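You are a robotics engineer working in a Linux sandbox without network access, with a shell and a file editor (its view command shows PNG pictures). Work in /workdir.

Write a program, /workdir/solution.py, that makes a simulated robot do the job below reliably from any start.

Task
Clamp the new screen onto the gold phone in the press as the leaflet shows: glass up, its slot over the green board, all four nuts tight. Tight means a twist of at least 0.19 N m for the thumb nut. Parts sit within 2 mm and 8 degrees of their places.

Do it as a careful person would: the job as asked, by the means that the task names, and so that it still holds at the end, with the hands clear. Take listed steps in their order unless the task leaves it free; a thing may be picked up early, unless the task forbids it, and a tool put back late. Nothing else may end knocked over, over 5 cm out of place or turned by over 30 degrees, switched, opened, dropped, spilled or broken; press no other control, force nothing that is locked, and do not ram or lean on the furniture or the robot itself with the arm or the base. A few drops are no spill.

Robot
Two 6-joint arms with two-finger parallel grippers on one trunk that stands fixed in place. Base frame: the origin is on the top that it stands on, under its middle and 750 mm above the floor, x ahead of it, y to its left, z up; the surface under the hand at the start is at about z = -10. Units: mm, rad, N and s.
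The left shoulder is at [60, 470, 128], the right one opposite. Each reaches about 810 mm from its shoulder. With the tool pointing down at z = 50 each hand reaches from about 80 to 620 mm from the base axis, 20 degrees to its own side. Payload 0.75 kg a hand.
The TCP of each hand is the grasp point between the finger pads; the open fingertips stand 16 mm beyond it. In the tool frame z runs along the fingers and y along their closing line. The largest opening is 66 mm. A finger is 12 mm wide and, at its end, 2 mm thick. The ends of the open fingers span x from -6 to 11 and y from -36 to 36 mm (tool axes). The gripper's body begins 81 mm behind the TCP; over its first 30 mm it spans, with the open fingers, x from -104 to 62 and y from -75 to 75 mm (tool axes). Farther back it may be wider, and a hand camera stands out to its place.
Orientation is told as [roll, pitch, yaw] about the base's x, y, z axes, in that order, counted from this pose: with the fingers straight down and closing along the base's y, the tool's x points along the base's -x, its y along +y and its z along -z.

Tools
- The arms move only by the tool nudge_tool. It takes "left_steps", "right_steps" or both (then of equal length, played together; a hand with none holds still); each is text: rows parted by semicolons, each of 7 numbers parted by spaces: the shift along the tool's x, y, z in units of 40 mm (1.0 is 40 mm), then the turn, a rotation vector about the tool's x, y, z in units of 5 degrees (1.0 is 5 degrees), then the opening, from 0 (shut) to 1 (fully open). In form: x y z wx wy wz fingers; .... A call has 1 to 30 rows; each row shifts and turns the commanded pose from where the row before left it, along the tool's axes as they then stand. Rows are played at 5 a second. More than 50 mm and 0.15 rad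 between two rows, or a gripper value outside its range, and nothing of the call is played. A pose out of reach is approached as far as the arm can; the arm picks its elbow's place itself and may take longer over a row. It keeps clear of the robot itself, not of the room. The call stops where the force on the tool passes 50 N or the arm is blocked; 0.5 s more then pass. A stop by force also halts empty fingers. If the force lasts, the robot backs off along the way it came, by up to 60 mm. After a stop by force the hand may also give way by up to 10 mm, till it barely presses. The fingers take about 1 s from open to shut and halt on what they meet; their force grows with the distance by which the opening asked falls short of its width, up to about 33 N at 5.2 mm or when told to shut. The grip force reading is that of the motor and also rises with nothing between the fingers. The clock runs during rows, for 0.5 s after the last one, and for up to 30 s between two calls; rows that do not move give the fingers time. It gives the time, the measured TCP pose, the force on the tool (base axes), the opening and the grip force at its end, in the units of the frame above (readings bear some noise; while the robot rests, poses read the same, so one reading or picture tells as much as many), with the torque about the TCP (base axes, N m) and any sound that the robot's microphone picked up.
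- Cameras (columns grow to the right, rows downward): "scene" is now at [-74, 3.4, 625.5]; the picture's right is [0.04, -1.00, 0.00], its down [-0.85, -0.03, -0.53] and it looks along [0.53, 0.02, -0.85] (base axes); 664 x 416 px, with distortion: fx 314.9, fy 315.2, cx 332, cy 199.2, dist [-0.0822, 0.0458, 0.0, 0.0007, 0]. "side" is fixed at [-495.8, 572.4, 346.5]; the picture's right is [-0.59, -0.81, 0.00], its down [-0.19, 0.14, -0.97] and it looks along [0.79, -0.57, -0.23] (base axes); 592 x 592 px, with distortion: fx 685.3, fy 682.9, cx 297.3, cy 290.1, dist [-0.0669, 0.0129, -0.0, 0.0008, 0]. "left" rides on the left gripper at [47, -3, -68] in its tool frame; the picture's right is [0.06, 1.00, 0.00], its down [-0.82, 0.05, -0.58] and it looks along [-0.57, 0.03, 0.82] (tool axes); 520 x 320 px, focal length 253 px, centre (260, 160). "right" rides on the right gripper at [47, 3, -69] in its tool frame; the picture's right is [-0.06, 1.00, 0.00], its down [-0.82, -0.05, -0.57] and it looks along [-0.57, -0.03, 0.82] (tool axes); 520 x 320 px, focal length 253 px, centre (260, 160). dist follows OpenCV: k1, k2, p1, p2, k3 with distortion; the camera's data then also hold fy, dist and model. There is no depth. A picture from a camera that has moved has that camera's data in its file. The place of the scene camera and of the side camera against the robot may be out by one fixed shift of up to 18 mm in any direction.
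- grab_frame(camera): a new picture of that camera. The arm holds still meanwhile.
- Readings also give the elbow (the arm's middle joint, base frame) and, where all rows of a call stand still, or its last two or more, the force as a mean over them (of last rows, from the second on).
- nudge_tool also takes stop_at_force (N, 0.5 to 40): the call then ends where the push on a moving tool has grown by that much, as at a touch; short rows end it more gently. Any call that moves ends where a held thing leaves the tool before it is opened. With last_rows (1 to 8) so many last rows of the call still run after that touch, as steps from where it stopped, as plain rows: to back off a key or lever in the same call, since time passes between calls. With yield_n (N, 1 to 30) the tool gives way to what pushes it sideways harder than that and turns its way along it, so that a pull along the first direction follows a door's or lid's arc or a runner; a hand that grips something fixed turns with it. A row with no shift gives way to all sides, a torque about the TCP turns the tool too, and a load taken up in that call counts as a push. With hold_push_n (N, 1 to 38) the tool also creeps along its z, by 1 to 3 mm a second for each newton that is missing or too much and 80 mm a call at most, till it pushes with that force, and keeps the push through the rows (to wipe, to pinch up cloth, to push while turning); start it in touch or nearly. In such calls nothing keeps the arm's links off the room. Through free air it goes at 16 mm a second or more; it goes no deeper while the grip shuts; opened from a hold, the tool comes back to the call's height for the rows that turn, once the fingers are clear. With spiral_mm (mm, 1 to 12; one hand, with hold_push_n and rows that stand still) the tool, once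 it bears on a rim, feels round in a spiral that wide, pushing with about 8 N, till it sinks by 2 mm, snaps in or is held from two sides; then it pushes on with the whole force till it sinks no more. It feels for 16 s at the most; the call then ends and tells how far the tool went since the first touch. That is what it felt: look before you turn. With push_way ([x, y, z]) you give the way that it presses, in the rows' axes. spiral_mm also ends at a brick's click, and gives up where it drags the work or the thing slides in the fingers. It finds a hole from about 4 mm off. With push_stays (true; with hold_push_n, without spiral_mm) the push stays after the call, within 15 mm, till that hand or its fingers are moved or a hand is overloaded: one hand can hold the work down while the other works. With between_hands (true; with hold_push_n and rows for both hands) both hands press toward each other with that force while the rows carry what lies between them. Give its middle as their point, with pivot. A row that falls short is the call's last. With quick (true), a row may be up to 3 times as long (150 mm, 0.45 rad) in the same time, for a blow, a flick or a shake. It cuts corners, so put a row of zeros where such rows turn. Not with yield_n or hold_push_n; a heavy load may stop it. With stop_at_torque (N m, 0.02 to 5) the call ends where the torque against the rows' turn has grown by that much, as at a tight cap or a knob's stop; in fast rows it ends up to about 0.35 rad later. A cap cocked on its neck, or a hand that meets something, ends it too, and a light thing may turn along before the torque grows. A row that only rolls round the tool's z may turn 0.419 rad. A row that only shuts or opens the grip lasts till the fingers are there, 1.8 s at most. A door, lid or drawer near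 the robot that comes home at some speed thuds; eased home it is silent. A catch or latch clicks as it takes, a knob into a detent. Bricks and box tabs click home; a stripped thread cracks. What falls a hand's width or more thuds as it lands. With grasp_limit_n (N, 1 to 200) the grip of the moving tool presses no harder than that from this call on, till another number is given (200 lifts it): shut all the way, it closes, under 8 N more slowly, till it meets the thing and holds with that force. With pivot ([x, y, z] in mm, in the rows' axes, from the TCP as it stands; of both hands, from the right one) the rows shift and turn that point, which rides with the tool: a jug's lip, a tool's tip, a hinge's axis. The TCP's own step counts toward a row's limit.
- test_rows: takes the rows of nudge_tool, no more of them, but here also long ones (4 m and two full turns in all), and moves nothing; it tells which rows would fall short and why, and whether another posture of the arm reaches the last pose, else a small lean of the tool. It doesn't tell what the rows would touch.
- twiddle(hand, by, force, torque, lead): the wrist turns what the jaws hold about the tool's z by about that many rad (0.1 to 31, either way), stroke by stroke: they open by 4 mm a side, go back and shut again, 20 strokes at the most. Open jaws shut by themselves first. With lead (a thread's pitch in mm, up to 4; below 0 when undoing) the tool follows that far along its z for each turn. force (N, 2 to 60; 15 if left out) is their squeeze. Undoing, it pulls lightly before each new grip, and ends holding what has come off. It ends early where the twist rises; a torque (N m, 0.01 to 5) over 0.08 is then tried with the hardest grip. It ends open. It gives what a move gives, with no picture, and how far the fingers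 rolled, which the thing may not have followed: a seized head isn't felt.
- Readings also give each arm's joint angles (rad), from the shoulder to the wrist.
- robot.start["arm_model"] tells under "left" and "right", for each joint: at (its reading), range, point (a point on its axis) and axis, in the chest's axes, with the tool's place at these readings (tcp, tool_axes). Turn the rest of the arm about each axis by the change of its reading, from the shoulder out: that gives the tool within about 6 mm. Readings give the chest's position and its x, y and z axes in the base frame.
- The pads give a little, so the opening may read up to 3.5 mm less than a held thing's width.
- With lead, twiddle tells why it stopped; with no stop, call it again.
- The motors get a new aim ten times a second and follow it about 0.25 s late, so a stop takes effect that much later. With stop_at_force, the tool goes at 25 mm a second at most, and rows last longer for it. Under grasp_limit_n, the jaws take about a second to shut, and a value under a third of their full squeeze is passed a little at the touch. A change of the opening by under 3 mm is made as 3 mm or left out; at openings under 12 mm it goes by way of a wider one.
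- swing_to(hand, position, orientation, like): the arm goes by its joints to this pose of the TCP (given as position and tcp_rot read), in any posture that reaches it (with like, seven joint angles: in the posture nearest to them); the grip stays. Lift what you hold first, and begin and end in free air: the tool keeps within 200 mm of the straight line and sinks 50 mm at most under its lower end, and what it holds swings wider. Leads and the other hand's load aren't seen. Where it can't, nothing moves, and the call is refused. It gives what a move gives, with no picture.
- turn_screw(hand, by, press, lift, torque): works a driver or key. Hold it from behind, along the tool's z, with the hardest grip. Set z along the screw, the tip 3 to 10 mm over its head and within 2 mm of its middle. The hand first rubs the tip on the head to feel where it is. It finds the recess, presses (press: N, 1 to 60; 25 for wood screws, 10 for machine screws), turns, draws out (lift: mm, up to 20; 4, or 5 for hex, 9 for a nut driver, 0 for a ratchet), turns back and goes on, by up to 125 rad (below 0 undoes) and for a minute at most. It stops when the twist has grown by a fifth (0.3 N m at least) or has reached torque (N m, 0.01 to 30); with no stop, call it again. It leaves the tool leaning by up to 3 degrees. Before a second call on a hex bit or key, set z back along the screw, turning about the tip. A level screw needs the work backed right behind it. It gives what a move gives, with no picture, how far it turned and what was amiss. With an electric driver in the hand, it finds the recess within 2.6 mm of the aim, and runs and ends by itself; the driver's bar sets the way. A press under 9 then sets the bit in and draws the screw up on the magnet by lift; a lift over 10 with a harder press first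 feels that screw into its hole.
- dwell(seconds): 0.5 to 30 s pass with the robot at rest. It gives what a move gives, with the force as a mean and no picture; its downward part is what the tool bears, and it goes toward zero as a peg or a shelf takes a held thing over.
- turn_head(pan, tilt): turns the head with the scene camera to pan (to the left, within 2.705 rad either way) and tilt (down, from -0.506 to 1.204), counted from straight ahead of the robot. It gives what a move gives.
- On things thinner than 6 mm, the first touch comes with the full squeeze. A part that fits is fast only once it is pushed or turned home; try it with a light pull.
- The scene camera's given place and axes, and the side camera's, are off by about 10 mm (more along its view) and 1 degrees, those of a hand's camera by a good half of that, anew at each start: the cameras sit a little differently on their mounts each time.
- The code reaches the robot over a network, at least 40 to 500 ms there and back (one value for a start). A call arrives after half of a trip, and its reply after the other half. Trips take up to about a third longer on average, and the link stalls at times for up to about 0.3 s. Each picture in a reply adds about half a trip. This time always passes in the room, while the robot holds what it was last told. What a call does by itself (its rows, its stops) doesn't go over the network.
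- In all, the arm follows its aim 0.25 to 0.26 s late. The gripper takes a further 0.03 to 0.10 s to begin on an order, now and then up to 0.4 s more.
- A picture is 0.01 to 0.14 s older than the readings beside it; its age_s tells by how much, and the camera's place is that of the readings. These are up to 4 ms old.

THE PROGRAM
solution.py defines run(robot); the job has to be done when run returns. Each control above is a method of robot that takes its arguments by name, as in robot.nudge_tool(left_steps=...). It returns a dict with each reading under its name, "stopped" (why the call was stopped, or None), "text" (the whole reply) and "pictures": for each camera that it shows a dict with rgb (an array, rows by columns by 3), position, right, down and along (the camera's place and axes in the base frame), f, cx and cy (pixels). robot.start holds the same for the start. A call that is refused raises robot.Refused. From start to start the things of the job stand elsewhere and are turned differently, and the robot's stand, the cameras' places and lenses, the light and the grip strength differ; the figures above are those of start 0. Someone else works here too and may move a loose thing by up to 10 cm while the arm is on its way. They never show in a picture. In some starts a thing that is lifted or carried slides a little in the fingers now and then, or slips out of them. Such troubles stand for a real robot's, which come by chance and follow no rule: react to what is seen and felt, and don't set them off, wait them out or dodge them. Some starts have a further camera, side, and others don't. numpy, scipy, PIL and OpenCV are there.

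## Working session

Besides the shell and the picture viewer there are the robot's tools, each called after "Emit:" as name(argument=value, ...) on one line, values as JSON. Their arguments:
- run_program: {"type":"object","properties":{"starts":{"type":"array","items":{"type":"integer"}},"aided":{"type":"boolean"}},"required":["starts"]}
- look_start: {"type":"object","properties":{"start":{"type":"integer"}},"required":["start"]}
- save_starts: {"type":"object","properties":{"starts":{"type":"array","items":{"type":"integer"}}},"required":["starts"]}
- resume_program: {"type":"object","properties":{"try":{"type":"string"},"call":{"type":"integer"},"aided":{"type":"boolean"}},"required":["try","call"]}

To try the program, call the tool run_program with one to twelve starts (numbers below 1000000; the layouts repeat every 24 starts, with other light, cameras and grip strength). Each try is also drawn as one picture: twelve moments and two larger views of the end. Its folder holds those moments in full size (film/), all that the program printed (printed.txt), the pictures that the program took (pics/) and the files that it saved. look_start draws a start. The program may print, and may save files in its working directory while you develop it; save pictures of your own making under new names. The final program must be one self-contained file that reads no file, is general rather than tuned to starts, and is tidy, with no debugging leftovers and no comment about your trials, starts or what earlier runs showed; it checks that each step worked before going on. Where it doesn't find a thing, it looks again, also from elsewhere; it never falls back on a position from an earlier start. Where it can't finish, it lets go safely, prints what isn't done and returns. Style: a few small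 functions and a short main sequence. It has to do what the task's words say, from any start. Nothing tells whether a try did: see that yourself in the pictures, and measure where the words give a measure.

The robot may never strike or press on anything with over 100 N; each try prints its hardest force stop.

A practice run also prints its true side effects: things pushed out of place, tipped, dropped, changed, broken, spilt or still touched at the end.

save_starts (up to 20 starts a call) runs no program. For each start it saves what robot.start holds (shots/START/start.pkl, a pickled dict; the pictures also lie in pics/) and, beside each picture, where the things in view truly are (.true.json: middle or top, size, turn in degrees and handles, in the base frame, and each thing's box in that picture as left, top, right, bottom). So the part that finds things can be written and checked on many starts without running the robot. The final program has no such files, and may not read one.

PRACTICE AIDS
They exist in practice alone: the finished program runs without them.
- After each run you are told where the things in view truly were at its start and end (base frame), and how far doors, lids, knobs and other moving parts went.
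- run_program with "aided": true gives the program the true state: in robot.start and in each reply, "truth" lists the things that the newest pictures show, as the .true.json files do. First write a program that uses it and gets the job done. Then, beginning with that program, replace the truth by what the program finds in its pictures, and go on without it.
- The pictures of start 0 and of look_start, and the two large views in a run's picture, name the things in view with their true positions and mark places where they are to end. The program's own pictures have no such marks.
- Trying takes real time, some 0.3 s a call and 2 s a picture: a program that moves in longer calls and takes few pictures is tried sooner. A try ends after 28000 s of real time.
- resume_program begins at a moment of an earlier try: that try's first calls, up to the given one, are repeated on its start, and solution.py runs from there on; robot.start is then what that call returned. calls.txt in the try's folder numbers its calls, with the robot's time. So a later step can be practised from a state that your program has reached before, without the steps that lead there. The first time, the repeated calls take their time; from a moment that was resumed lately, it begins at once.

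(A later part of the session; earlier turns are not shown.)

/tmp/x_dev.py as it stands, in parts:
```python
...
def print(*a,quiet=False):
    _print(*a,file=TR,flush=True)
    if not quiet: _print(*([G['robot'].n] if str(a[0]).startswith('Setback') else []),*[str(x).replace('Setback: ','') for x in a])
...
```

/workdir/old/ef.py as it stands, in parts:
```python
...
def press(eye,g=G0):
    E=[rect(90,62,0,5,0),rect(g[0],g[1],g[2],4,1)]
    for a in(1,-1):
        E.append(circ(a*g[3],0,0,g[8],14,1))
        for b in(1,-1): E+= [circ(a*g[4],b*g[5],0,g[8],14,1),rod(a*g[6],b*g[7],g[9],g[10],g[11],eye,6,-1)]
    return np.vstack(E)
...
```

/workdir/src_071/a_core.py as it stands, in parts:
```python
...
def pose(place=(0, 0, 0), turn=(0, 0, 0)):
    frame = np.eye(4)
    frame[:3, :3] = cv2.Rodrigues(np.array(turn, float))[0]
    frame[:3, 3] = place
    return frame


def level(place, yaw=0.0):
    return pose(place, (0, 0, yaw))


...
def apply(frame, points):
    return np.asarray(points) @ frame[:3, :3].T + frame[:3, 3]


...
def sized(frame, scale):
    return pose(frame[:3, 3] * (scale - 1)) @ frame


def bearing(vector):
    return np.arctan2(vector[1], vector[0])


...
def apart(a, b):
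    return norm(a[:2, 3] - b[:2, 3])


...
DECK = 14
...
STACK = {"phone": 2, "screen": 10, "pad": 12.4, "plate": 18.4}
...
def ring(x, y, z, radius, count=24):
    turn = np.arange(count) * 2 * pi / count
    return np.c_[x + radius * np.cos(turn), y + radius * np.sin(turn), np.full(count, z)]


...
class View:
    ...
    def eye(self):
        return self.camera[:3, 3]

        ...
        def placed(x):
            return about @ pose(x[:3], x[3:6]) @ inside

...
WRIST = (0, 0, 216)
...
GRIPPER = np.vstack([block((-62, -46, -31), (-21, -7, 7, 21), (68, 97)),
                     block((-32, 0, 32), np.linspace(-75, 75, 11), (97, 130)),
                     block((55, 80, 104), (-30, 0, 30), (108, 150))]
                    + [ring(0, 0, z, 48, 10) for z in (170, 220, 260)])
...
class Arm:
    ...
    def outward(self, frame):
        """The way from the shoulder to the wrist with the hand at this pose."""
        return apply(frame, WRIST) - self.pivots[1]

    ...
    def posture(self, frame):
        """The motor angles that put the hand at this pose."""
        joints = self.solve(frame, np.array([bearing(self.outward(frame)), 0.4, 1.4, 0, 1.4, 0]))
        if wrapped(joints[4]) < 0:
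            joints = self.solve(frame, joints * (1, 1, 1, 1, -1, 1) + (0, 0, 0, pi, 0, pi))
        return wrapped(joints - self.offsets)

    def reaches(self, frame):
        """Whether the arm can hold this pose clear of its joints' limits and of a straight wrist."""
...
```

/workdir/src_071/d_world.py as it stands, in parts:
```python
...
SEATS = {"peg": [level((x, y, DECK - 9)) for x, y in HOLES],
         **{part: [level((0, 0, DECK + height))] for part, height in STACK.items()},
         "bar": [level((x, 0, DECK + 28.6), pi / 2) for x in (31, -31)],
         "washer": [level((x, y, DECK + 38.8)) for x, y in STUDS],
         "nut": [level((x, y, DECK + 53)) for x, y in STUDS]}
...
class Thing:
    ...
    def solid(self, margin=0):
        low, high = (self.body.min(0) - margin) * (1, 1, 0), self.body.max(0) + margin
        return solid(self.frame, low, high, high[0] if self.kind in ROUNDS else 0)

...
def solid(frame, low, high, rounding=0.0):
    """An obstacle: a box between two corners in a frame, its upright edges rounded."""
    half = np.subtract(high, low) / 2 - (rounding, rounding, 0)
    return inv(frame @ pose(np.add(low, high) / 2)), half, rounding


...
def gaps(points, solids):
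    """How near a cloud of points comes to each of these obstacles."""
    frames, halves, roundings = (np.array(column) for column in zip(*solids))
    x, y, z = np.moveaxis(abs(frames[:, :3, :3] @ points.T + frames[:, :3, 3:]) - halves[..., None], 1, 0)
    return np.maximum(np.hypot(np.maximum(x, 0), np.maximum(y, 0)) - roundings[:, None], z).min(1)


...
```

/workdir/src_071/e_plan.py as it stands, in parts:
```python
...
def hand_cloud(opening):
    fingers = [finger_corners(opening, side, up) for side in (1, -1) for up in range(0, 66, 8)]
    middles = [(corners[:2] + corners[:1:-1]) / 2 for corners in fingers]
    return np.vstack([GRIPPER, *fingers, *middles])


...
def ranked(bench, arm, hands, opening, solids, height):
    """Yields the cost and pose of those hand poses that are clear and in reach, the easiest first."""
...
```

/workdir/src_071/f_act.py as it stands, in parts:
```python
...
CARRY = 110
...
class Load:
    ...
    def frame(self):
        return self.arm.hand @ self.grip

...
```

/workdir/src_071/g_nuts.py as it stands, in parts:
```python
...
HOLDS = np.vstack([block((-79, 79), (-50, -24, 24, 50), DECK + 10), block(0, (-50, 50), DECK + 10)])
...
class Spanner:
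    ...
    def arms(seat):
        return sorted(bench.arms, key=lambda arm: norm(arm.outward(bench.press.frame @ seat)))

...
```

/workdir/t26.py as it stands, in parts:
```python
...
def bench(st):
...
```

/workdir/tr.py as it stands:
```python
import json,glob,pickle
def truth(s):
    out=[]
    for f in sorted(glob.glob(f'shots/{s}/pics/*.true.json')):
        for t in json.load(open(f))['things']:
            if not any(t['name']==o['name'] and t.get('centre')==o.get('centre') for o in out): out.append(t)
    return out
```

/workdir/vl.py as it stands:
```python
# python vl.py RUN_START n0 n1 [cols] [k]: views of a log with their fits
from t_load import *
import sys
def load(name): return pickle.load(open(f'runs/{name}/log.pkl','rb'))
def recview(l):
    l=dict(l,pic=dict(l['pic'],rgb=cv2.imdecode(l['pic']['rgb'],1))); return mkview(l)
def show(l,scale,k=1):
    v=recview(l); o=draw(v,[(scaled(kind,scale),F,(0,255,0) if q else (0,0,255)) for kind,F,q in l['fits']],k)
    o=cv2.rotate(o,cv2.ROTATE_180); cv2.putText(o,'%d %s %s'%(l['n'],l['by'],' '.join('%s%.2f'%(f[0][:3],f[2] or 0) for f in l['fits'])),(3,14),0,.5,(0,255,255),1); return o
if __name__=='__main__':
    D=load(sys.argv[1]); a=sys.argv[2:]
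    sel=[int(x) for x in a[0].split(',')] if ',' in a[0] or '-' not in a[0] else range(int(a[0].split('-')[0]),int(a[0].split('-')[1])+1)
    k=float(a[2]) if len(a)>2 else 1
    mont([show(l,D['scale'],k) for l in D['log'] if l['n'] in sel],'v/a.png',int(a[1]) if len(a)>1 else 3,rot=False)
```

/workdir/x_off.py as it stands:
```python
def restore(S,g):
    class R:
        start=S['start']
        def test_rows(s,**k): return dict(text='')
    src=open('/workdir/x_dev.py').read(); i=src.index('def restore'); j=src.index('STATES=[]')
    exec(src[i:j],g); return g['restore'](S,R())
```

```bash
cd /workdir; cat t133.py; echo ------; cat t52.py; echo ------; cat t26.py; echo -----; cat mk dev
```

```text
# nut heights over their stops vs plate offset (relative to the final value in the same view)
from vl import *
import x_off,glob,re
from multiprocessing import Pool
K=['++','+-','-+','--']
def go(r):
    D=load(r); T=open(f'runs/{r}/trace.txt').read(); C={c[0]:c[3] for c in D['calls']}; rows=[]; prev=None
    stop={}
    for x,y,a in re.findall(r'TIGHT True \[\s*(\S+)\s+(\S+)\s*\] (\S+)',T): stop.setdefault('+-'[float(x)<0]+'+-'[float(y)<0],47-.2*float(a))
    if len(stop)<4: return ''
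    for S in D['states']:
        if len(S['rest']['fitted'])<20: continue
        B=x_off.restore(S,globals()); l=[l for l in D['log'] if l['n']<=S['n']][-1]
        v=recview(l).without([t.points() for t in B.placed() if t.kind in('bar','nut','washer')]+B.studs())
        seat=level((0,0,(DECK+18.4)*B.scale)); t=Thing('plate',B.scale,B.press.frame@seat); t.doubt[2,2]=.1; q=t.refit(v,4)
        e=(inv(B.press.frame@seat)@t.frame)[:2,3]; nz={('+-'[int(s[0,3]<0)]+'+-'[int(s[1,3]<0)]):s[2,3]/B.scale-DECK for k,s in B.fitted if k=='nut'}
        clock=C[S['n']].get('clock') or C[S['n']-1]['clock']
        if prev: rows.append((max(nz,key=lambda k:prev[0][k]-nz[k]),clock-prev[1],e,[nz[k]-stop[k] for k in K]))
        prev=nz,clock
    fin={k:e for k,_,e,_ in rows}; out=[r+' final %s stops %s'%(np.mean(list(fin.values()),0).round(1),[round(stop[k],1) for k in K])]
    for k,dt,e,h in rows:
        ed=[.8*min(h[i:i+2])+.2*max(h[i:i+2]) for i in(0,2)]
        if min(ed)<1.15 and max(ed)>.35: out.append('  %s dt%3d +(%.1f %.1f) -(%.1f %.1f) edge %.2f %.2f  dx%5.1f dy%5.1f'%(k,dt,*h,*ed,*(e-fin[k])))
    return '\n'.join(out)
if __name__=='__main__':
    for o in Pool(2).map(go,[r[5:] for p in sys.argv[1:] for r in sorted(glob.glob('runs/%s*'%p))]):
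        if o: print(o)
------
# smoke test of the nut phase with a fake robot
from t26 import *
import t_load
g=Arm.forward.__globals__
def send(s,rows,aim,options):
    s.joints=aim.copy(); s.lead=np.zeros(6); s.width=max(s.opening,25); s.stopped=None; s.support=12*('hold_push_n' in options); N[0]+=1; s.torque=(np.random.choice([.1]*25+[.7]) if len(rows)<5 and s.opening==0 else 0)+.7*(N[0]>500 and s.opening==0)
    if 'hold_push_n' in options: s.joints=s.posture(at_height(s.hand,b.table+DECK))
N=[0]; Arm.send=send; Arm.snap=Arm.look=lambda s:None; Thing.refit=lambda *a:1; Bench.take_stock=lambda *a:print('stock')
for st in range(0,24,13):
    b=bench(st); b.seen=[]; b.fitted=[(p,sized(s,b.scale)) for p in SEATS for s in SEATS[p]]; b.active=b.arms[0]; b.robot.Refused=KeyError; N[0]=0
    g['Bench']=lambda r:b; t0=time.time(); run(b.robot); g['Bench']=Bench; print(st,N,time.time()-t0)
------
# offline planner check on all layouts from the truth
from t_load import *
from tr import truth
import sys
def bench(st):
    T=truth(st); p=[t for t in T if t['name']=='press base'][0]; s=p['size'][0]/180
    b=Bench.__new__(Bench); b.scale=s; b.table=p['foot_top_z'][0]; b.press=Thing('press',s,level((*p['centre'][:2],b.table),np.radians(p['yaw']))); b.seen=[];b.fitted=[];b.active=b.load=b.holder=b.fall=None;b.cradle=[];b.doubted=[];b.snags=[];b.tight=[];b.setbacks=b.play=b.rounds=0
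    class R:
        start=pickle.load(open(f'shots/{st}/start.pkl','rb'))
        def test_rows(s,**k): R.tests+=1; return dict(text='')
        tests=0
        def turn_head(s,**k): pass
        def grab_frame(s,camera): return s.start
    b.robot=R(); b.arms=[Arm(b.robot,'right'),Arm(b.robot,'left')]; b.corner,b.leaflet=pickle.load(open('rooms.pkl','rb'))[st]
    if st==3: b.corner=level((700,-660,b.table),-.09); b.leaflet=pose((38,-10,0))@b.leaflet
    b.leaflet=Thing('leaflet',s,b.leaflet)
    for t in T:
        k=[k for k in COUNTS if k in t['name'].split()]
        if k and 'centre' in t:
            x=Thing('toppled peg' if k[0]=='peg' and t.get('tilt',0)>45 else k[0],s,level((*t['centre'][:2],t['centre'][2]-5.8*s if t.get('tilt',0)>45 else t['foot_top_z'][0]),np.radians(t['yaw']+90*(k[0]=='bar')))); x.quality=1; b.seen.append(x)
    return b
if __name__=='__main__':
  for st in map(int,sys.argv[1:]) if sys.argv[1:] else range(24):
    b=bench(st); print(st,end=': '); t0=time.time()
    for part in SEATS:
        while b.missing(part):
            seats=free_seats(b,part); things=[t for t in b.loose() if t.part==part]; seat=seats[0]
            if things:
                goals=b.press.frame@seats
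                try:
                    m=next_move(b,things,goals); grip=inv(m.pick)@m.thing.upright()
                    if m.cost>(8 if part in STACK else 4) or m.goals is not goals: print(m.thing.kind,m.arm.name[0],m.style[0],m.style[1][:2,3],'%.0f'%m.cost,'' if m.goals is goals else 'RELAY',end='| ')
                    if m.goals is goals:
                        h=next(ways_to_put(b,m.arm,m.thing,grip,goals))[1]; seat=min(seats,key=lambda s:norm(b.press.frame@s@inv(grip)-h))
                    b.take(m.thing); b.active=m.arm
                except Trouble as e: print('FAIL',part,things[0].frame[:2,3],np.degrees(bearing(things[0].frame[:,0])).round(),end='| '); b.take(things[0])
            b.fitted.append((part,seat))
    print('%.0fs'%(time.time()-t0),b.robot.tests)
-----
#!/bin/bash
# ./mk [extra files]: solution.py = src/*.py + extra
cd /workdir; cat src/*.py "$@" > solution.py; python -c "import ast;ast.parse(open('solution.py').read())" && wc -l solution.py
#!/bin/bash
# ./dev "stop=3,verbose=2" [extra.py]: solution.py with the development harness
cd /workdir; sed "s|^#CFG|CFG.update($1)|" x_dev.py > /tmp/x_dev.py; ./mk /tmp/x_dev.py $2
```

```bash
cd /workdir; timeout 200 python t133.py 071 2>&1 | cut -c1-110 | head -150
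```

```text
071_start148 final [0.4 0.4] stops [46.0, 46.2, 46.0, 46.1]
  ++ dt138 +(1.0 0.8) -(7.0 0.9) edge 0.83 2.10  dx -1.1 dy -1.3
  -+ dt 97 +(1.0 0.8) -(1.0 0.9) edge 0.83 0.90  dx -0.9 dy -1.3
  -+ dt 48 +(1.0 0.8) -(0.4 0.9) edge 0.83 0.46  dx -0.9 dy  0.1
  ++ dt 53 +(0.4 0.8) -(0.4 0.9) edge 0.47 0.46  dx  0.5 dy  0.7
  +- dt 78 +(0.4 0.3) -(0.4 0.9) edge 0.29 0.46  dx -0.4 dy  0.7
071_start150 final [-1.1  0.1] stops [45.6, 45.8, 45.8, 45.9]
  -+ dt 92 +(7.4 1.2) -(1.2 1.1) edge 2.46 1.12  dx  2.6 dy -0.2
  ++ dt129 +(1.4 1.2) -(1.2 1.1) edge 1.26 1.12  dx  2.7 dy -0.1
  ++ dt 33 +(0.9 1.2) -(1.2 1.1) edge 0.95 1.12  dx  2.7 dy -0.4
  -+ dt 32 +(0.9 1.2) -(0.7 1.1) edge 0.95 0.75  dx  1.9 dy -0.2
  -- dt 65 +(0.9 1.2) -(0.7 0.6) edge 0.95 0.58  dx -0.0 dy  0.4
  +- dt 46 +(0.9 0.2) -(0.7 0.6) edge 0.33 0.58  dx  0.2 dy  0.4
071_start153 final [0.3 2. ] stops [45.9, 46.1, 45.9, 45.9]
  ++ dt123 +(1.1 0.9) -(7.1 1.1) edge 0.94 2.26  dx -1.0 dy -0.9
  -+ dt 85 +(1.1 0.9) -(1.1 1.1) edge 0.94 1.06  dx -0.9 dy -1.0
  -+ dt 29 +(1.1 0.9) -(0.5 1.1) edge 0.94 0.62  dx -1.2 dy -0.9
  ++ dt 30 +(0.6 0.9) -(0.5 1.1) edge 0.64 0.62  dx -0.5 dy -0.7
  +- dt 69 +(0.6 0.3) -(0.5 1.1) edge 0.39 0.62  dx -0.4 dy -0.3
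  -- dt 52 +(0.6 0.3) -(0.5 0.0) edge 0.39 0.14  dx -0.2 dy  0.0
071_start154 final [-0.2 -1.2] stops [45.6, 45.8, 45.7, 45.9]
  -- dt 39 +(1.4 1.2) -(1.3 0.6) edge 1.27 0.72  dx -0.1 dy  0.7
  +- dt 39 +(1.4 0.7) -(1.3 0.6) edge 0.83 0.72  dx -0.3 dy  0.5
  ++ dt 60 +(1.0 0.7) -(1.3 0.6) edge 0.74 0.72  dx -0.1 dy -0.3
  -+ dt 60 +(1.0 0.7) -(0.4 0.6) edge 0.74 0.42  dx -0.3 dy -0.2
  ++ dt 47 +(0.3 0.7) -(0.4 0.6) edge 0.38 0.42  dx -0.2 dy -0.4
  +- dt 37 +(0.3 0.2) -(0.4 0.6) edge 0.21 0.42  dx -2.2 dy  0.4
071_start157 final [0.8 0.2] stops [43.1, 43.4, 43.4, 43.1]
  -+ dt 34 +(1.7 1.5) -(1.0 1.3) edge 1.51 1.02  dx -0.2 dy -0.6
  ++ dt 71 +(1.1 1.5) -(1.0 1.3) edge 1.13 1.02  dx  0.1 dy -0.2
  +- dt 38 +(1.1 0.4) -(1.0 1.3) edge 0.55 1.02  dx -0.1 dy  0.5
  ++ dt 43 +(0.5 0.4) -(1.0 1.3) edge 0.44 1.02  dx -0.1 dy  0.6
  -+ dt 62 +(0.5 0.4) -(0.4 1.3) edge 0.44 0.58  dx -0.1 dy  0.4
  -- dt 49 +(0.5 0.4) -(0.4 0.2) edge 0.44 0.28  dx  0.2 dy  0.2
  -+ dt 53 +(0.5 0.4) -(-0.0 0.2) edge 0.44 0.05  dx  0.1 dy  0.2
071_start159 final [-1.   0.1] stops [43.7, 43.8, 43.6, 43.6]
  -+ dt 49 +(1.3 1.2) -(1.0 1.5) edge 1.18 1.14  dx  0.2 dy -1.1
  ++ dt 33 +(0.7 1.2) -(1.0 1.5) edge 0.81 1.14  dx  0.2 dy -1.1
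  +- dt 61 +(0.7 0.7) -(1.0 1.5) edge 0.71 1.14  dx  0.1 dy -0.2
  -- dt 43 +(0.7 0.7) -(1.0 0.5) edge 0.71 0.61  dx  0.3 dy -0.2
  +- dt 35 +(0.7 0.2) -(1.0 0.5) edge 0.29 0.61  dx  0.6 dy  0.3
  ++ dt 69 +(0.2 0.2) -(1.0 0.5) edge 0.19 0.61  dx  0.3 dy  0.0
071_start161 final [-0.7 -0.1] stops [46.1, 46.0, 45.9, 45.9]
  +- dt158 +(0.9 1.0) -(1.1 7.1) edge 0.91 2.32  dx -0.2 dy -0.2
  -- dt123 +(0.9 1.0) -(1.1 1.1) edge 0.91 1.10  dx -0.1 dy -0.2
  -- dt 47 +(0.9 1.0) -(1.1 0.5) edge 0.91 0.64  dx  0.2 dy -0.1
  +- dt 46 +(0.9 0.5) -(1.1 0.5) edge 0.56 0.64  dx  0.1 dy -0.3
  ++ dt 82 +(0.3 0.5) -(1.1 0.5) edge 0.35 0.64  dx  0.5 dy -0.3
  -+ dt 61 +(0.3 0.5) -(0.1 0.5) edge 0.35 0.18  dx -0.2 dy -0.2
071_start162 final [-2.6 -0.4] stops [45.8, 45.5, 45.7, 45.7]
  -+ dt 44 +(1.2 1.5) -(0.7 1.3) edge 1.26 0.83  dx  1.2 dy -1.1
  -- dt 29 +(1.2 1.5) -(0.7 0.9) edge 1.26 0.74  dx  0.3 dy  0.5
  +- dt 66 +(1.2 0.9) -(0.7 0.9) edge 1.00 0.74  dx  0.3 dy  0.2
  ++ dt 46 +(0.3 0.9) -(0.7 0.9) edge 0.40 0.74  dx -0.5 dy -0.0
  +- dt 35 +(0.3 0.4) -(0.7 0.9) edge 0.29 0.74  dx -0.1 dy  0.5
071_start163 final [1.8 0.2] stops [44.4, 44.4, 44.0, 44.3]
  ++ dt 68 +(1.0 1.6) -(1.4 1.3) edge 1.08 1.28  dx -0.9 dy  0.0
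  +- dt 52 +(1.0 0.6) -(1.4 1.3) edge 0.68 1.28  dx -0.5 dy -0.2
  ++ dt 36 +(0.5 0.6) -(1.4 1.3) edge 0.50 1.28  dx -0.1 dy  0.0
  -+ dt 70 +(0.5 0.6) -(0.8 1.3) edge 0.50 0.89  dx -0.1 dy  0.0
  -- dt 49 +(0.5 0.6) -(0.8 0.3) edge 0.50 0.36  dx  0.1 dy  0.0
  -+ dt 37 +(0.5 0.6) -(0.3 0.3) edge 0.50 0.27  dx -0.2 dy -0.3
071_start165 final [-0.8  0.3] stops [45.4, 45.5, 45.4, 45.5]
  -+ dt 36 +(1.6 1.5) -(1.0 1.5) edge 1.56 1.14  dx  0.4 dy -0.3
  -- dt 38 +(1.6 1.5) -(1.0 1.0) edge 1.56 1.02  dx  0.4 dy -0.2
  +- dt 74 +(1.6 1.0) -(1.0 1.0) edge 1.12 1.02  dx -0.9 dy  0.4
  ++ dt 51 +(0.6 1.0) -(1.0 1.0) edge 0.69 1.02  dx  0.3 dy -0.2
  +- dt 38 +(0.6 0.4) -(1.0 1.0) edge 0.47 1.02  dx -0.7 dy  0.9
  -- dt 76 +(0.6 0.4) -(1.0 0.5) edge 0.47 0.58  dx  0.3 dy  0.4
  -+ dt 50 +(0.6 0.4) -(0.0 0.5) edge 0.47 0.12  dx  0.0 dy  0.3
  -- dt 42 +(0.6 0.4) -(0.0 -0.0) edge 0.47 0.01  dx  0.1 dy -0.1
071_start166 final [2.2 0.4] stops [44.4, 44.4, 44.3, 44.4]
  -- dt 43 +(1.3 1.5) -(1.1 0.9) edge 1.38 0.93  dx -2.6 dy  0.7
  +- dt 85 +(1.3 0.6) -(1.1 0.9) edge 0.73 0.93  dx -1.6 dy  0.0
  ++ dt 46 +(0.5 0.6) -(1.1 0.9) edge 0.52 0.93  dx  0.3 dy -0.9
  -+ dt 69 +(0.5 0.6) -(0.4 0.9) edge 0.52 0.46  dx -0.2 dy -0.9
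  -- dt 43 +(0.5 0.6) -(0.4 0.1) edge 0.52 0.13  dx  0.0 dy -0.0
```

```bash
cd /workdir; for r in runs/071*; do echo -n "$r: "; grep -c "^step 20" $r/trace.txt | tr '\n' ' '; grep -c "HOLD" $r/trace.txt | tr '\n' ' '; grep "^step 20" $r/trace.txt | sed -n '1p;5p' | tr '\n' ' '; tail -1 $r/trace.txt; done | cut -c1-260
```

```text
runs/071_start148: 14 14 step 20 nuts call 1057 t 1745 step 20 nuts call 1312 t 2969 end: fitted 20 call 1667 t 4827 cpu 145 pa1.3 wa1.4 T4:46 T4:43 T5:18 T5:49 T5:45 T4:52 T6:45
runs/071_start150: 17 17 step 20 nuts call 835 t 1344 step 20 nuts call 1091 t 2519 end: fitted 20 call 1460 t 4328 cpu 150 pa1.5 wa1.2 nu1.3 nu1.3 nu1.4 T7:52 T6:59 T6:62 T6:40 T6:63 T6:62 T7:68
runs/071_start153: 16 16 step 20 nuts call 966 t 1346 step 20 nuts call 1223 t 2499 end: fitted 20 call 1559 t 4219 cpu 126 pa1.6 pl1.5 wa1.3 T4:52 T5:80 T6:69 T5:81 T5:69 T6:79 T6:73
runs/071_start154: 17 17 step 20 nuts call 1307 t 1990 step 20 nuts call 1554 t 3179 end: fitted 20 call 2003 t 4765 cpu 188 pa1.5 pl1.3 ba2.0 T6:40 T6:40 T7:38 T7:43 T6:41 T7:48 T8:48
runs/071_start155: 0 0 end: fitted 15 call 1184 t 1942 cpu 247 
runs/071_start157: 32 32 step 20 nuts call 852 t 1368 step 20 nuts call 1099 t 2422 end: fitted 20 call 2200 t 6878 cpu 152 pa1.5 ba1.7 nu1.3 T18:22 T20:15 T18:46 T20:38 T21:46 T25:33 T23:39
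runs/071_start159: 28 28 step 20 nuts call 927 t 1511 step 20 nuts call 1162 t 2589 end: fitted 20 call 1970 t 6242 cpu 150 ph1.2 nu1.5 nu1.5 nu1.2 nu1.3 T17:42 T17:42 T16:51 T17:46 T17:46 T17:51 T18:54
runs/071_start161: 15 15 step 20 nuts call 1069 t 1800 step 20 nuts call 1334 t 3183 end: fitted 20 call 1688 t 5080 cpu 135 pa1.3 ba3.1 wa1.3 T4:64 T5:48 T5:50 T6:65 T5:53 T6:47 T6:58
runs/071_start162: 17 17 step 20 nuts call 780 t 1231 step 20 nuts call 1035 t 2394 end: fitted 20 call 1528 t 4340 cpu 122 ba1.3 ba1.3 T7:38 T6:38 T7:45 T6:51 T10:26 T8:47 T8:28
runs/071_start163: 25 25 step 20 nuts call 1084 t 1722 step 20 nuts call 1331 t 2776 end: fitted 20 call 1992 t 6203 cpu 147 T13:58 T13:59 T14:64 T15:49 T14:59 T14:63 T13:67
runs/071_start165: 18 18 step 20 nuts call 972 t 1683 step 20 nuts call 1208 t 2777 end: fitted 20 call 1659 t 4834 cpu 148 ba1.8 ba1.4 wa1.2 nu1.3 T8:43 T8:75 T8:50 T8:53 T8:51 T8:67 T8:55
runs/071_start166: 23 23 step 20 nuts call 858 t 1422 step 20 nuts call 1115 t 2726 end: fitted 20 call 1804 t 5888 cpu 146 pa1.3 ba2.9 T13:80 T13:29 T13:39 T13:70 T14:83 T13:80 T13:81
```

```bash
cd /workdir; ls runs/071_start157; ls runs | awk -F_ '{print $1}' | uniq -c | tr '\n' ' '
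```

```text
calls.txt
film
film.png
log.pkl
pics
printed.txt
solution.py
trace.txt
      1 003       1 004       1 005       4 006       2 007       2 008       2 009       2 010       6 011       1 012       1 013       1 014       1 015       2 016       1 017       1 018       1 019       1 020       1 021       1 022       1 023       1 024       4 025       2 026       1 027       1 028      12 029       1 030       1 031       1 032       1 033       6 034       1 035       1 036       1 037      12 038      12 040       1 041      12 042       1 043       1 044       1 045       1 046       1 047       1 048      12 049       2 050      10 051       1 052       1 053       1 054       1 055       1 056       1 057      12 058       9 059      12 060      12 061       1 062       1 063       1 064       1 065       6 066       1 067       1 068      12 069       3 070      12 071 
```

```bash
cd /workdir; cat > t140.py <<'E'
from t26 import *
from multiprocessing import Pool
def links(arm,hand):
    j=arm.posture(hand); frame=np.eye(4); piv=[]
    for axis,pivot,angle in zip(arm.axes,arm.pivots,j-arm.zero):
        piv.append(apply(frame,pivot)); frame=frame@pose(pivot,axis*angle)@pose(-pivot)
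    return np.linspace(piv[2],apply(hand,WRIST),12),np.linspace(apply(hand,WRIST),apply(hand,(0,0,110)),5)
def dist(a,b): return norm(a[:,None]-b,axis=2).min()
def go(st):
    b=bench(st); b.seen=[]; b.fitted=[(p,sized(s,b.scale)) for p in SEATS for s in SEATS[p]]
    seats=[s for k,s in b.fitted if k=='nut']
    for s in seats: s[2,3]=(DECK+47)*b.scale
    choices = product(apply(b.press.frame, HOLDS * b.scale), (0.4, 0.55, 0.7, 0.85, 1), ring(0, 0, 0, 1, 16), np.arange(8) * pi / 4)
    hands = [pose(place, tilt * axis) @ level((0, 0, 0), yaw) for place, tilt, axis, yaw in choices]
    hands = [hand for hand in hands if apply(hand, GRIPPER)[:, 2].min() > b.table + 20]
    solids = b.solids() + [thing.solid() for thing in b.placed() if thing.kind in STACK]
    out='%2d %s %4.0f'%(st,b.press.frame[:2,3].round(),np.degrees(bearing(b.press.frame[:,0])))
    for pair in (seats[:2],seats[2:]):
        nuts=b.press.frame@pair; out+=' || near %d'%max(min(norm(a.outward(n)) for a in b.arms) for n in nuts)
        for arm,other in (b.arms,b.arms[::-1]):
            r=max(norm(arm.outward(n)) for n in nuts); out+=' | %s %d'%(arm.name[0],r)
            if r<595:
                far=[h for h in hands if all(apart(h,n)>90*b.scale for n in nuts)]
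                c,h=next(ranked(b,other,far,0,sum(map(sweep,nuts),solids),CARRY),(99,None))
                out+=' c%.1f'%c
                if h is not None:
                    L=links(other,h); T=[links(arm,level(n[:3,3],bearing(arm.outward(n)))) for n in nuts]
                    out+=' fa %d/%d'%(min(dist(L[0],np.vstack(t)) for t in T),min(dist(L[1],t[0]) for t in T))
    return out
if __name__=='__main__':
    for o in Pool(2).map(go,range(24)): print(o)
E
time python t140.py
```

```text
 0 [305.  21.]  -90 || near 562 | r 573 c11.3 fa 227/232 | l 576 c99.0 || near 528 | r 612 | l 536 c10.3 fa 227/232
 1 [ 211. -217.]    5 || near 385 | r 385 c99.0 | l 765 || near 355 | r 355 c8.7 fa 219/230 | l 773
 2 [179.  31.] -174 || near 485 | r 584 c99.0 | l 515 c15.5 fa 208/231 || near 505 | r 567 c99.0 | l 523 c99.0
 3 [229.  64.]    1 || near 495 | r 630 | l 495 c8.5 fa 219/232 || near 514 | r 613 | l 514 c99.0
 4 [245. -78.]  -95 || near 472 | r 472 c3.8 fa 239/243 | l 645 || near 503 | r 503 c4.5 fa 231/238 | l 607
 5 [168. -61.] -109 || near 478 | r 478 c99.0 | l 607 || near 472 | r 472 c99.0 | l 564 c13.5 fa 228/232
 6 [258. -45.]    5 || near 537 | r 542 c99.0 | l 605 || near 516 | r 516 c12.6 fa 219/232 | l 620
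 7 [275. -86.]  -98 || near 480 | r 480 c3.9 fa 240/244 | l 666 || near 512 | r 512 c4.8 fa 249/254 | l 621
 8 [288. -22.]  -91 || near 519 | r 531 c99.0 | l 606 || near 556 | r 567 c99.0 | l 569 c99.0
 9 [ 263. -115.]  -92 || near 444 | r 444 c3.5 fa 241/245 | l 686 || near 486 | r 486 c3.6 fa 237/243 | l 651
10 [287.  31.]  -85 || near 558 | r 574 c9.6 fa 231/234 | l 558 c99.0 || near 522 | r 615 | l 526 c9.9 fa 230/234
11 [286. -55.]  -96 || near 506 | r 506 c7.2 fa 233/236 | l 638 || near 539 | r 539 c99.0 | l 596
12 [254. -18.]  -90 || near 506 | r 526 c3.5 fa 238/243 | l 594 c6.6 fa 215/227 || near 537 | r 562 c3.7 fa 238/243 | l 559 c3.4 fa 238/243
13 [297. -30.]  -92 || near 524 | r 530 c4.5 fa 234/239 | l 621 || near 569 | r 569 c99.0 | l 580 c4.6 fa 231/237
14 [ 280. -117.]  -79 || near 452 | r 452 c11.7 fa 234/236 | l 680 || near 491 | r 491 c9.4 fa 234/236 | l 666
15 [191. -33.]  171 || near 511 | r 534 c99.0 | l 576 c3.4 fa 231/247 || near 484 | r 526 c3.6 fa 234/256 | l 599
16 [227. -18.]  -92 || near 493 | r 518 c12.3 fa 227/232 | l 577 c12.5 fa 227/232 || near 526 | r 544 c99.0 | l 547 c12.6 fa 229/232
17 [283. -45.]  -92 || near 511 | r 511 c3.6 fa 238/243 | l 630 || near 551 | r 551 c8.6 fa 211/224 | l 590 c3.6 fa 235/241
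18 [301.  -6.]  -94 || near 535 | r 553 c9.1 fa 228/234 | l 600 || near 552 | r 586 c99.0 | l 556 c9.3 fa 231/234
19 [247.   2.]  -94 || near 514 | r 541 c99.0 | l 566 c99.0 || near 518 | r 566 c99.0 | l 530 c99.0
20 [201.  17.] -137 || near 480 | r 571 c99.0 | l 544 c99.0 || near 522 | r 529 c99.0 | l 522 c99.0
21 [258. -29.]  -89 || near 513 | r 517 c4.4 fa 232/238 | l 603 || near 548 | r 554 c4.6 fa 234/239 | l 572 c4.3 fa 234/239
22 [294.  11.]  -89 || near 551 | r 563 c3.4 fa 237/242 | l 586 c6.9 fa 213/226 || near 531 | r 605 | l 545 c3.4 fa 239/243
23 [341. -26.]   81 || near 538 | r 557 c6.0 fa 223/239 | l 643 || near 593 | r 593 c4.4 fa 245/252 | l 596
real	0m10.242s
user	0m19.511s
sys	0m0.159s
```

```bash
cd /workdir; cat > t141.py <<'E'
from t26 import *
for st in (19,8,20,5):
    b=bench(st); b.seen=[]; b.fitted=[(p,sized(s,b.scale)) for p in SEATS for s in SEATS[p]]
    seats=[s for k,s in b.fitted if k=='nut']
    for s in seats: s[2,3]=(DECK+47)*b.scale
    choices = list(product(apply(b.press.frame, HOLDS * b.scale), (0.4, 0.55, 0.7, 0.85, 1), ring(0, 0, 0, 1, 16), np.arange(8) * pi / 4))
    solids = b.solids() + [thing.solid() for thing in b.placed() if thing.kind in STACK]
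    nuts=b.press.frame@seats[:2]; rows=[]
    for place,tilt,axis,yaw in choices:
        h=pose(place, tilt * axis) @ level((0, 0, 0), yaw)
        if apply(h, GRIPPER)[:, 2].min() > b.table + 20 and all(apart(h,n)>90*b.scale for n in nuts):
            P=apply(h,hand_cloud(0)); g=gaps(P,sum(map(sweep,nuts),[])); rows.append((g.min(),tilt,g.round(),gaps(P,solids).min().round(),[a.reaches(h) for a in b.arms]) if g.min()>-8 else (-99,))
    rows.sort(key=lambda r:-r[0]); print(st,b.scale,sum(r[0]>.5 for r in rows))
    for r in rows[:4]+[r for r in rows if r[0]>-8 and any(r[4])][:4]: print('  ',*r[1:])
E
python t141.py; grep -h HOLD runs/071*/trace.txt | awk '{print}' | cut -c1-90 | uniq | sed -n '1,400p' | awk 'NR%14==0'
```

```text
19 0.9277777777777778 0
   0.85 [47. 29. -1. 62. 50. 19. -1. 57.] 8.0 [np.False_, False]
   0.85 [50. 29. -1. 62. 46. 19. -1. 57.] 8.0 [np.False_, False]
   0.85 [46. 19. -1. 57. 50. 29. -1. 62.] 8.0 [False, np.True_]
   0.85 [50. 19. -1. 57. 47. 29. -1. 62.] 8.0 [False, np.True_]
   0.85 [46. 19. -1. 57. 50. 29. -1. 62.] 8.0 [False, np.True_]
   0.85 [50. 19. -1. 57. 47. 29. -1. 62.] 8.0 [False, np.True_]
   0.7 [42.  4.  5. 79. 37. -1.  5. 79.] 8.0 [np.True_, False]
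   0.7 [37. -1.  5. 79. 42.  4.  5. 79.] 8.0 [False, np.True_]
8 0.9444444444444444 0
   0.7 [44.  6.  6. 80. 38. -0.  6. 80.] 8.0 [np.False_, False]
   0.7 [38. -0.  6. 80. 44.  6.  6. 80.] 8.0 [False, np.True_]
   0.85 [50. 32. -0. 65. 52. 19. -0. 58.] 8.0 [np.False_, False]
   0.85 [51. 32. -0. 65. 48. 19. -0. 58.] 8.0 [np.False_, False]
   0.7 [38. -0.  6. 80. 44.  6.  6. 80.] 8.0 [False, np.True_]
   0.85 [48. 19. -0. 58. 51. 32. -0. 65.] 8.0 [False, np.True_]
   0.85 [52. 19. -0. 58. 50. 32. -0. 65.] 8.0 [False, np.True_]
   0.7 [49. 12.  4. 63. 36. -1.  4. 74.] 8.0 [False, np.True_]
20 0.9277777777777778 0
   0.85 [48. 30. -1. 63. 50. 18. -1. 57.] -41.0 [np.True_, np.True_]
   0.85 [50. 30. -1. 63. 46. 18. -1. 57.] -41.0 [np.True_, np.True_]
   0.85 [46. 18. -1. 57. 50. 30. -1. 63.] 8.0 [False, np.True_]
   0.85 [50. 18. -1. 57. 48. 30. -1. 63.] 8.0 [False, np.True_]
   0.85 [48. 30. -1. 63. 50. 18. -1. 57.] -41.0 [np.True_, np.True_]
   0.85 [50. 30. -1. 63. 46. 18. -1. 57.] -41.0 [np.True_, np.True_]
   0.85 [46. 18. -1. 57. 50. 30. -1. 63.] 8.0 [False, np.True_]
   0.85 [50. 18. -1. 57. 48. 30. -1. 63.] 8.0 [False, np.True_]
5 0.9444444444444444 0
   0.7 [38.  0.  6. 80. 43.  5.  6. 80.] 8.0 [np.True_, False]
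   0.7 [43.  5.  6. 80. 38.  0.  6. 80.] 8.0 [False, np.True_]
   0.85 [47. 21. -0. 58. 52. 30. -0. 63.] 8.0 [np.True_, False]
   0.85 [51. 21. -0. 58. 50. 30. -0. 63.] 8.0 [np.True_, False]
   0.7 [38.  0.  6. 80. 43.  5.  6. 80.] 8.0 [np.True_, False]
   0.7 [43.  5.  6. 80. 38.  0.  6. 80.] 8.0 [False, np.True_]
   0.85 [47. 21. -0. 58. 52. 30. -0. 63.] 8.0 [np.True_, False]
   0.85 [51. 21. -0. 58. 50. 30. -0. 63.] 8.0 [np.True_, False]
      1609 HOLD left [198.7  -1.8   7.7] [-0.5  0.5  0.7] 23.0 t 4578 2586.8
      1357 HOLD left [331.4  14.1  11.3] [0.5 0.6 0.6] 20.6 t 3881 2172.5
      1407 HOLD left [331.7 -44.9  11.7] [0.5 0.6 0.6] 22.5 t 3312 1944.7
      1688 HOLD right [352.2 -24.5   8.2] [ 0.5 -0.6  0.6] 18.8 t 3639 2557.8
      1125 HOLD left [355.6  53.6  12.4] [0.2 0.6 0.7] 21.6 t 2491 1693.3
      1586 HOLD right [ 351.4 -102.6   12. ] [ 0.5 -0.6  0.6] 23.1 t 4222 2364.1
      987 HOLD right [267.  -99.3  16.2] [ 0.2 -0.5  0.8] 24.2 t 1845 1505.2
      1522 HOLD left [285.7   2.7  15.2] [0.5 0.6 0.6] 23.0 t 4099 2341.8
      1139 HOLD left [347.4  40.4   9.3] [0.5 0.5 0.7] 23.7 t 2166 1923.0
      786 HOLD right [348.9 -85.4   9.3] [-0.  -0.7  0.7] 23.6 t 1247 1196.7
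      1366 HOLD right [350.8 -83.6   9.4] [ 0.5 -0.6  0.6] 21.1 t 3805 2082.7
      1549 HOLD left [308.   69.1   6.9] [0.5 0.6 0.6] 21.5 t 3620 2386.8
      978 HOLD right [ 312.7 -106.6   16.1] [ 0.3 -0.6  0.7] 26.3 t 1705 1639.7
      1544 HOLD left [310.3  52.2  14.6] [0.4 0.4 0.8] 22.6 t 4281 2638.7
      1329 HOLD left [342.4  90.2   7. ] [-0.   0.8  0.6] 24.4 t 3527 2056.7
```

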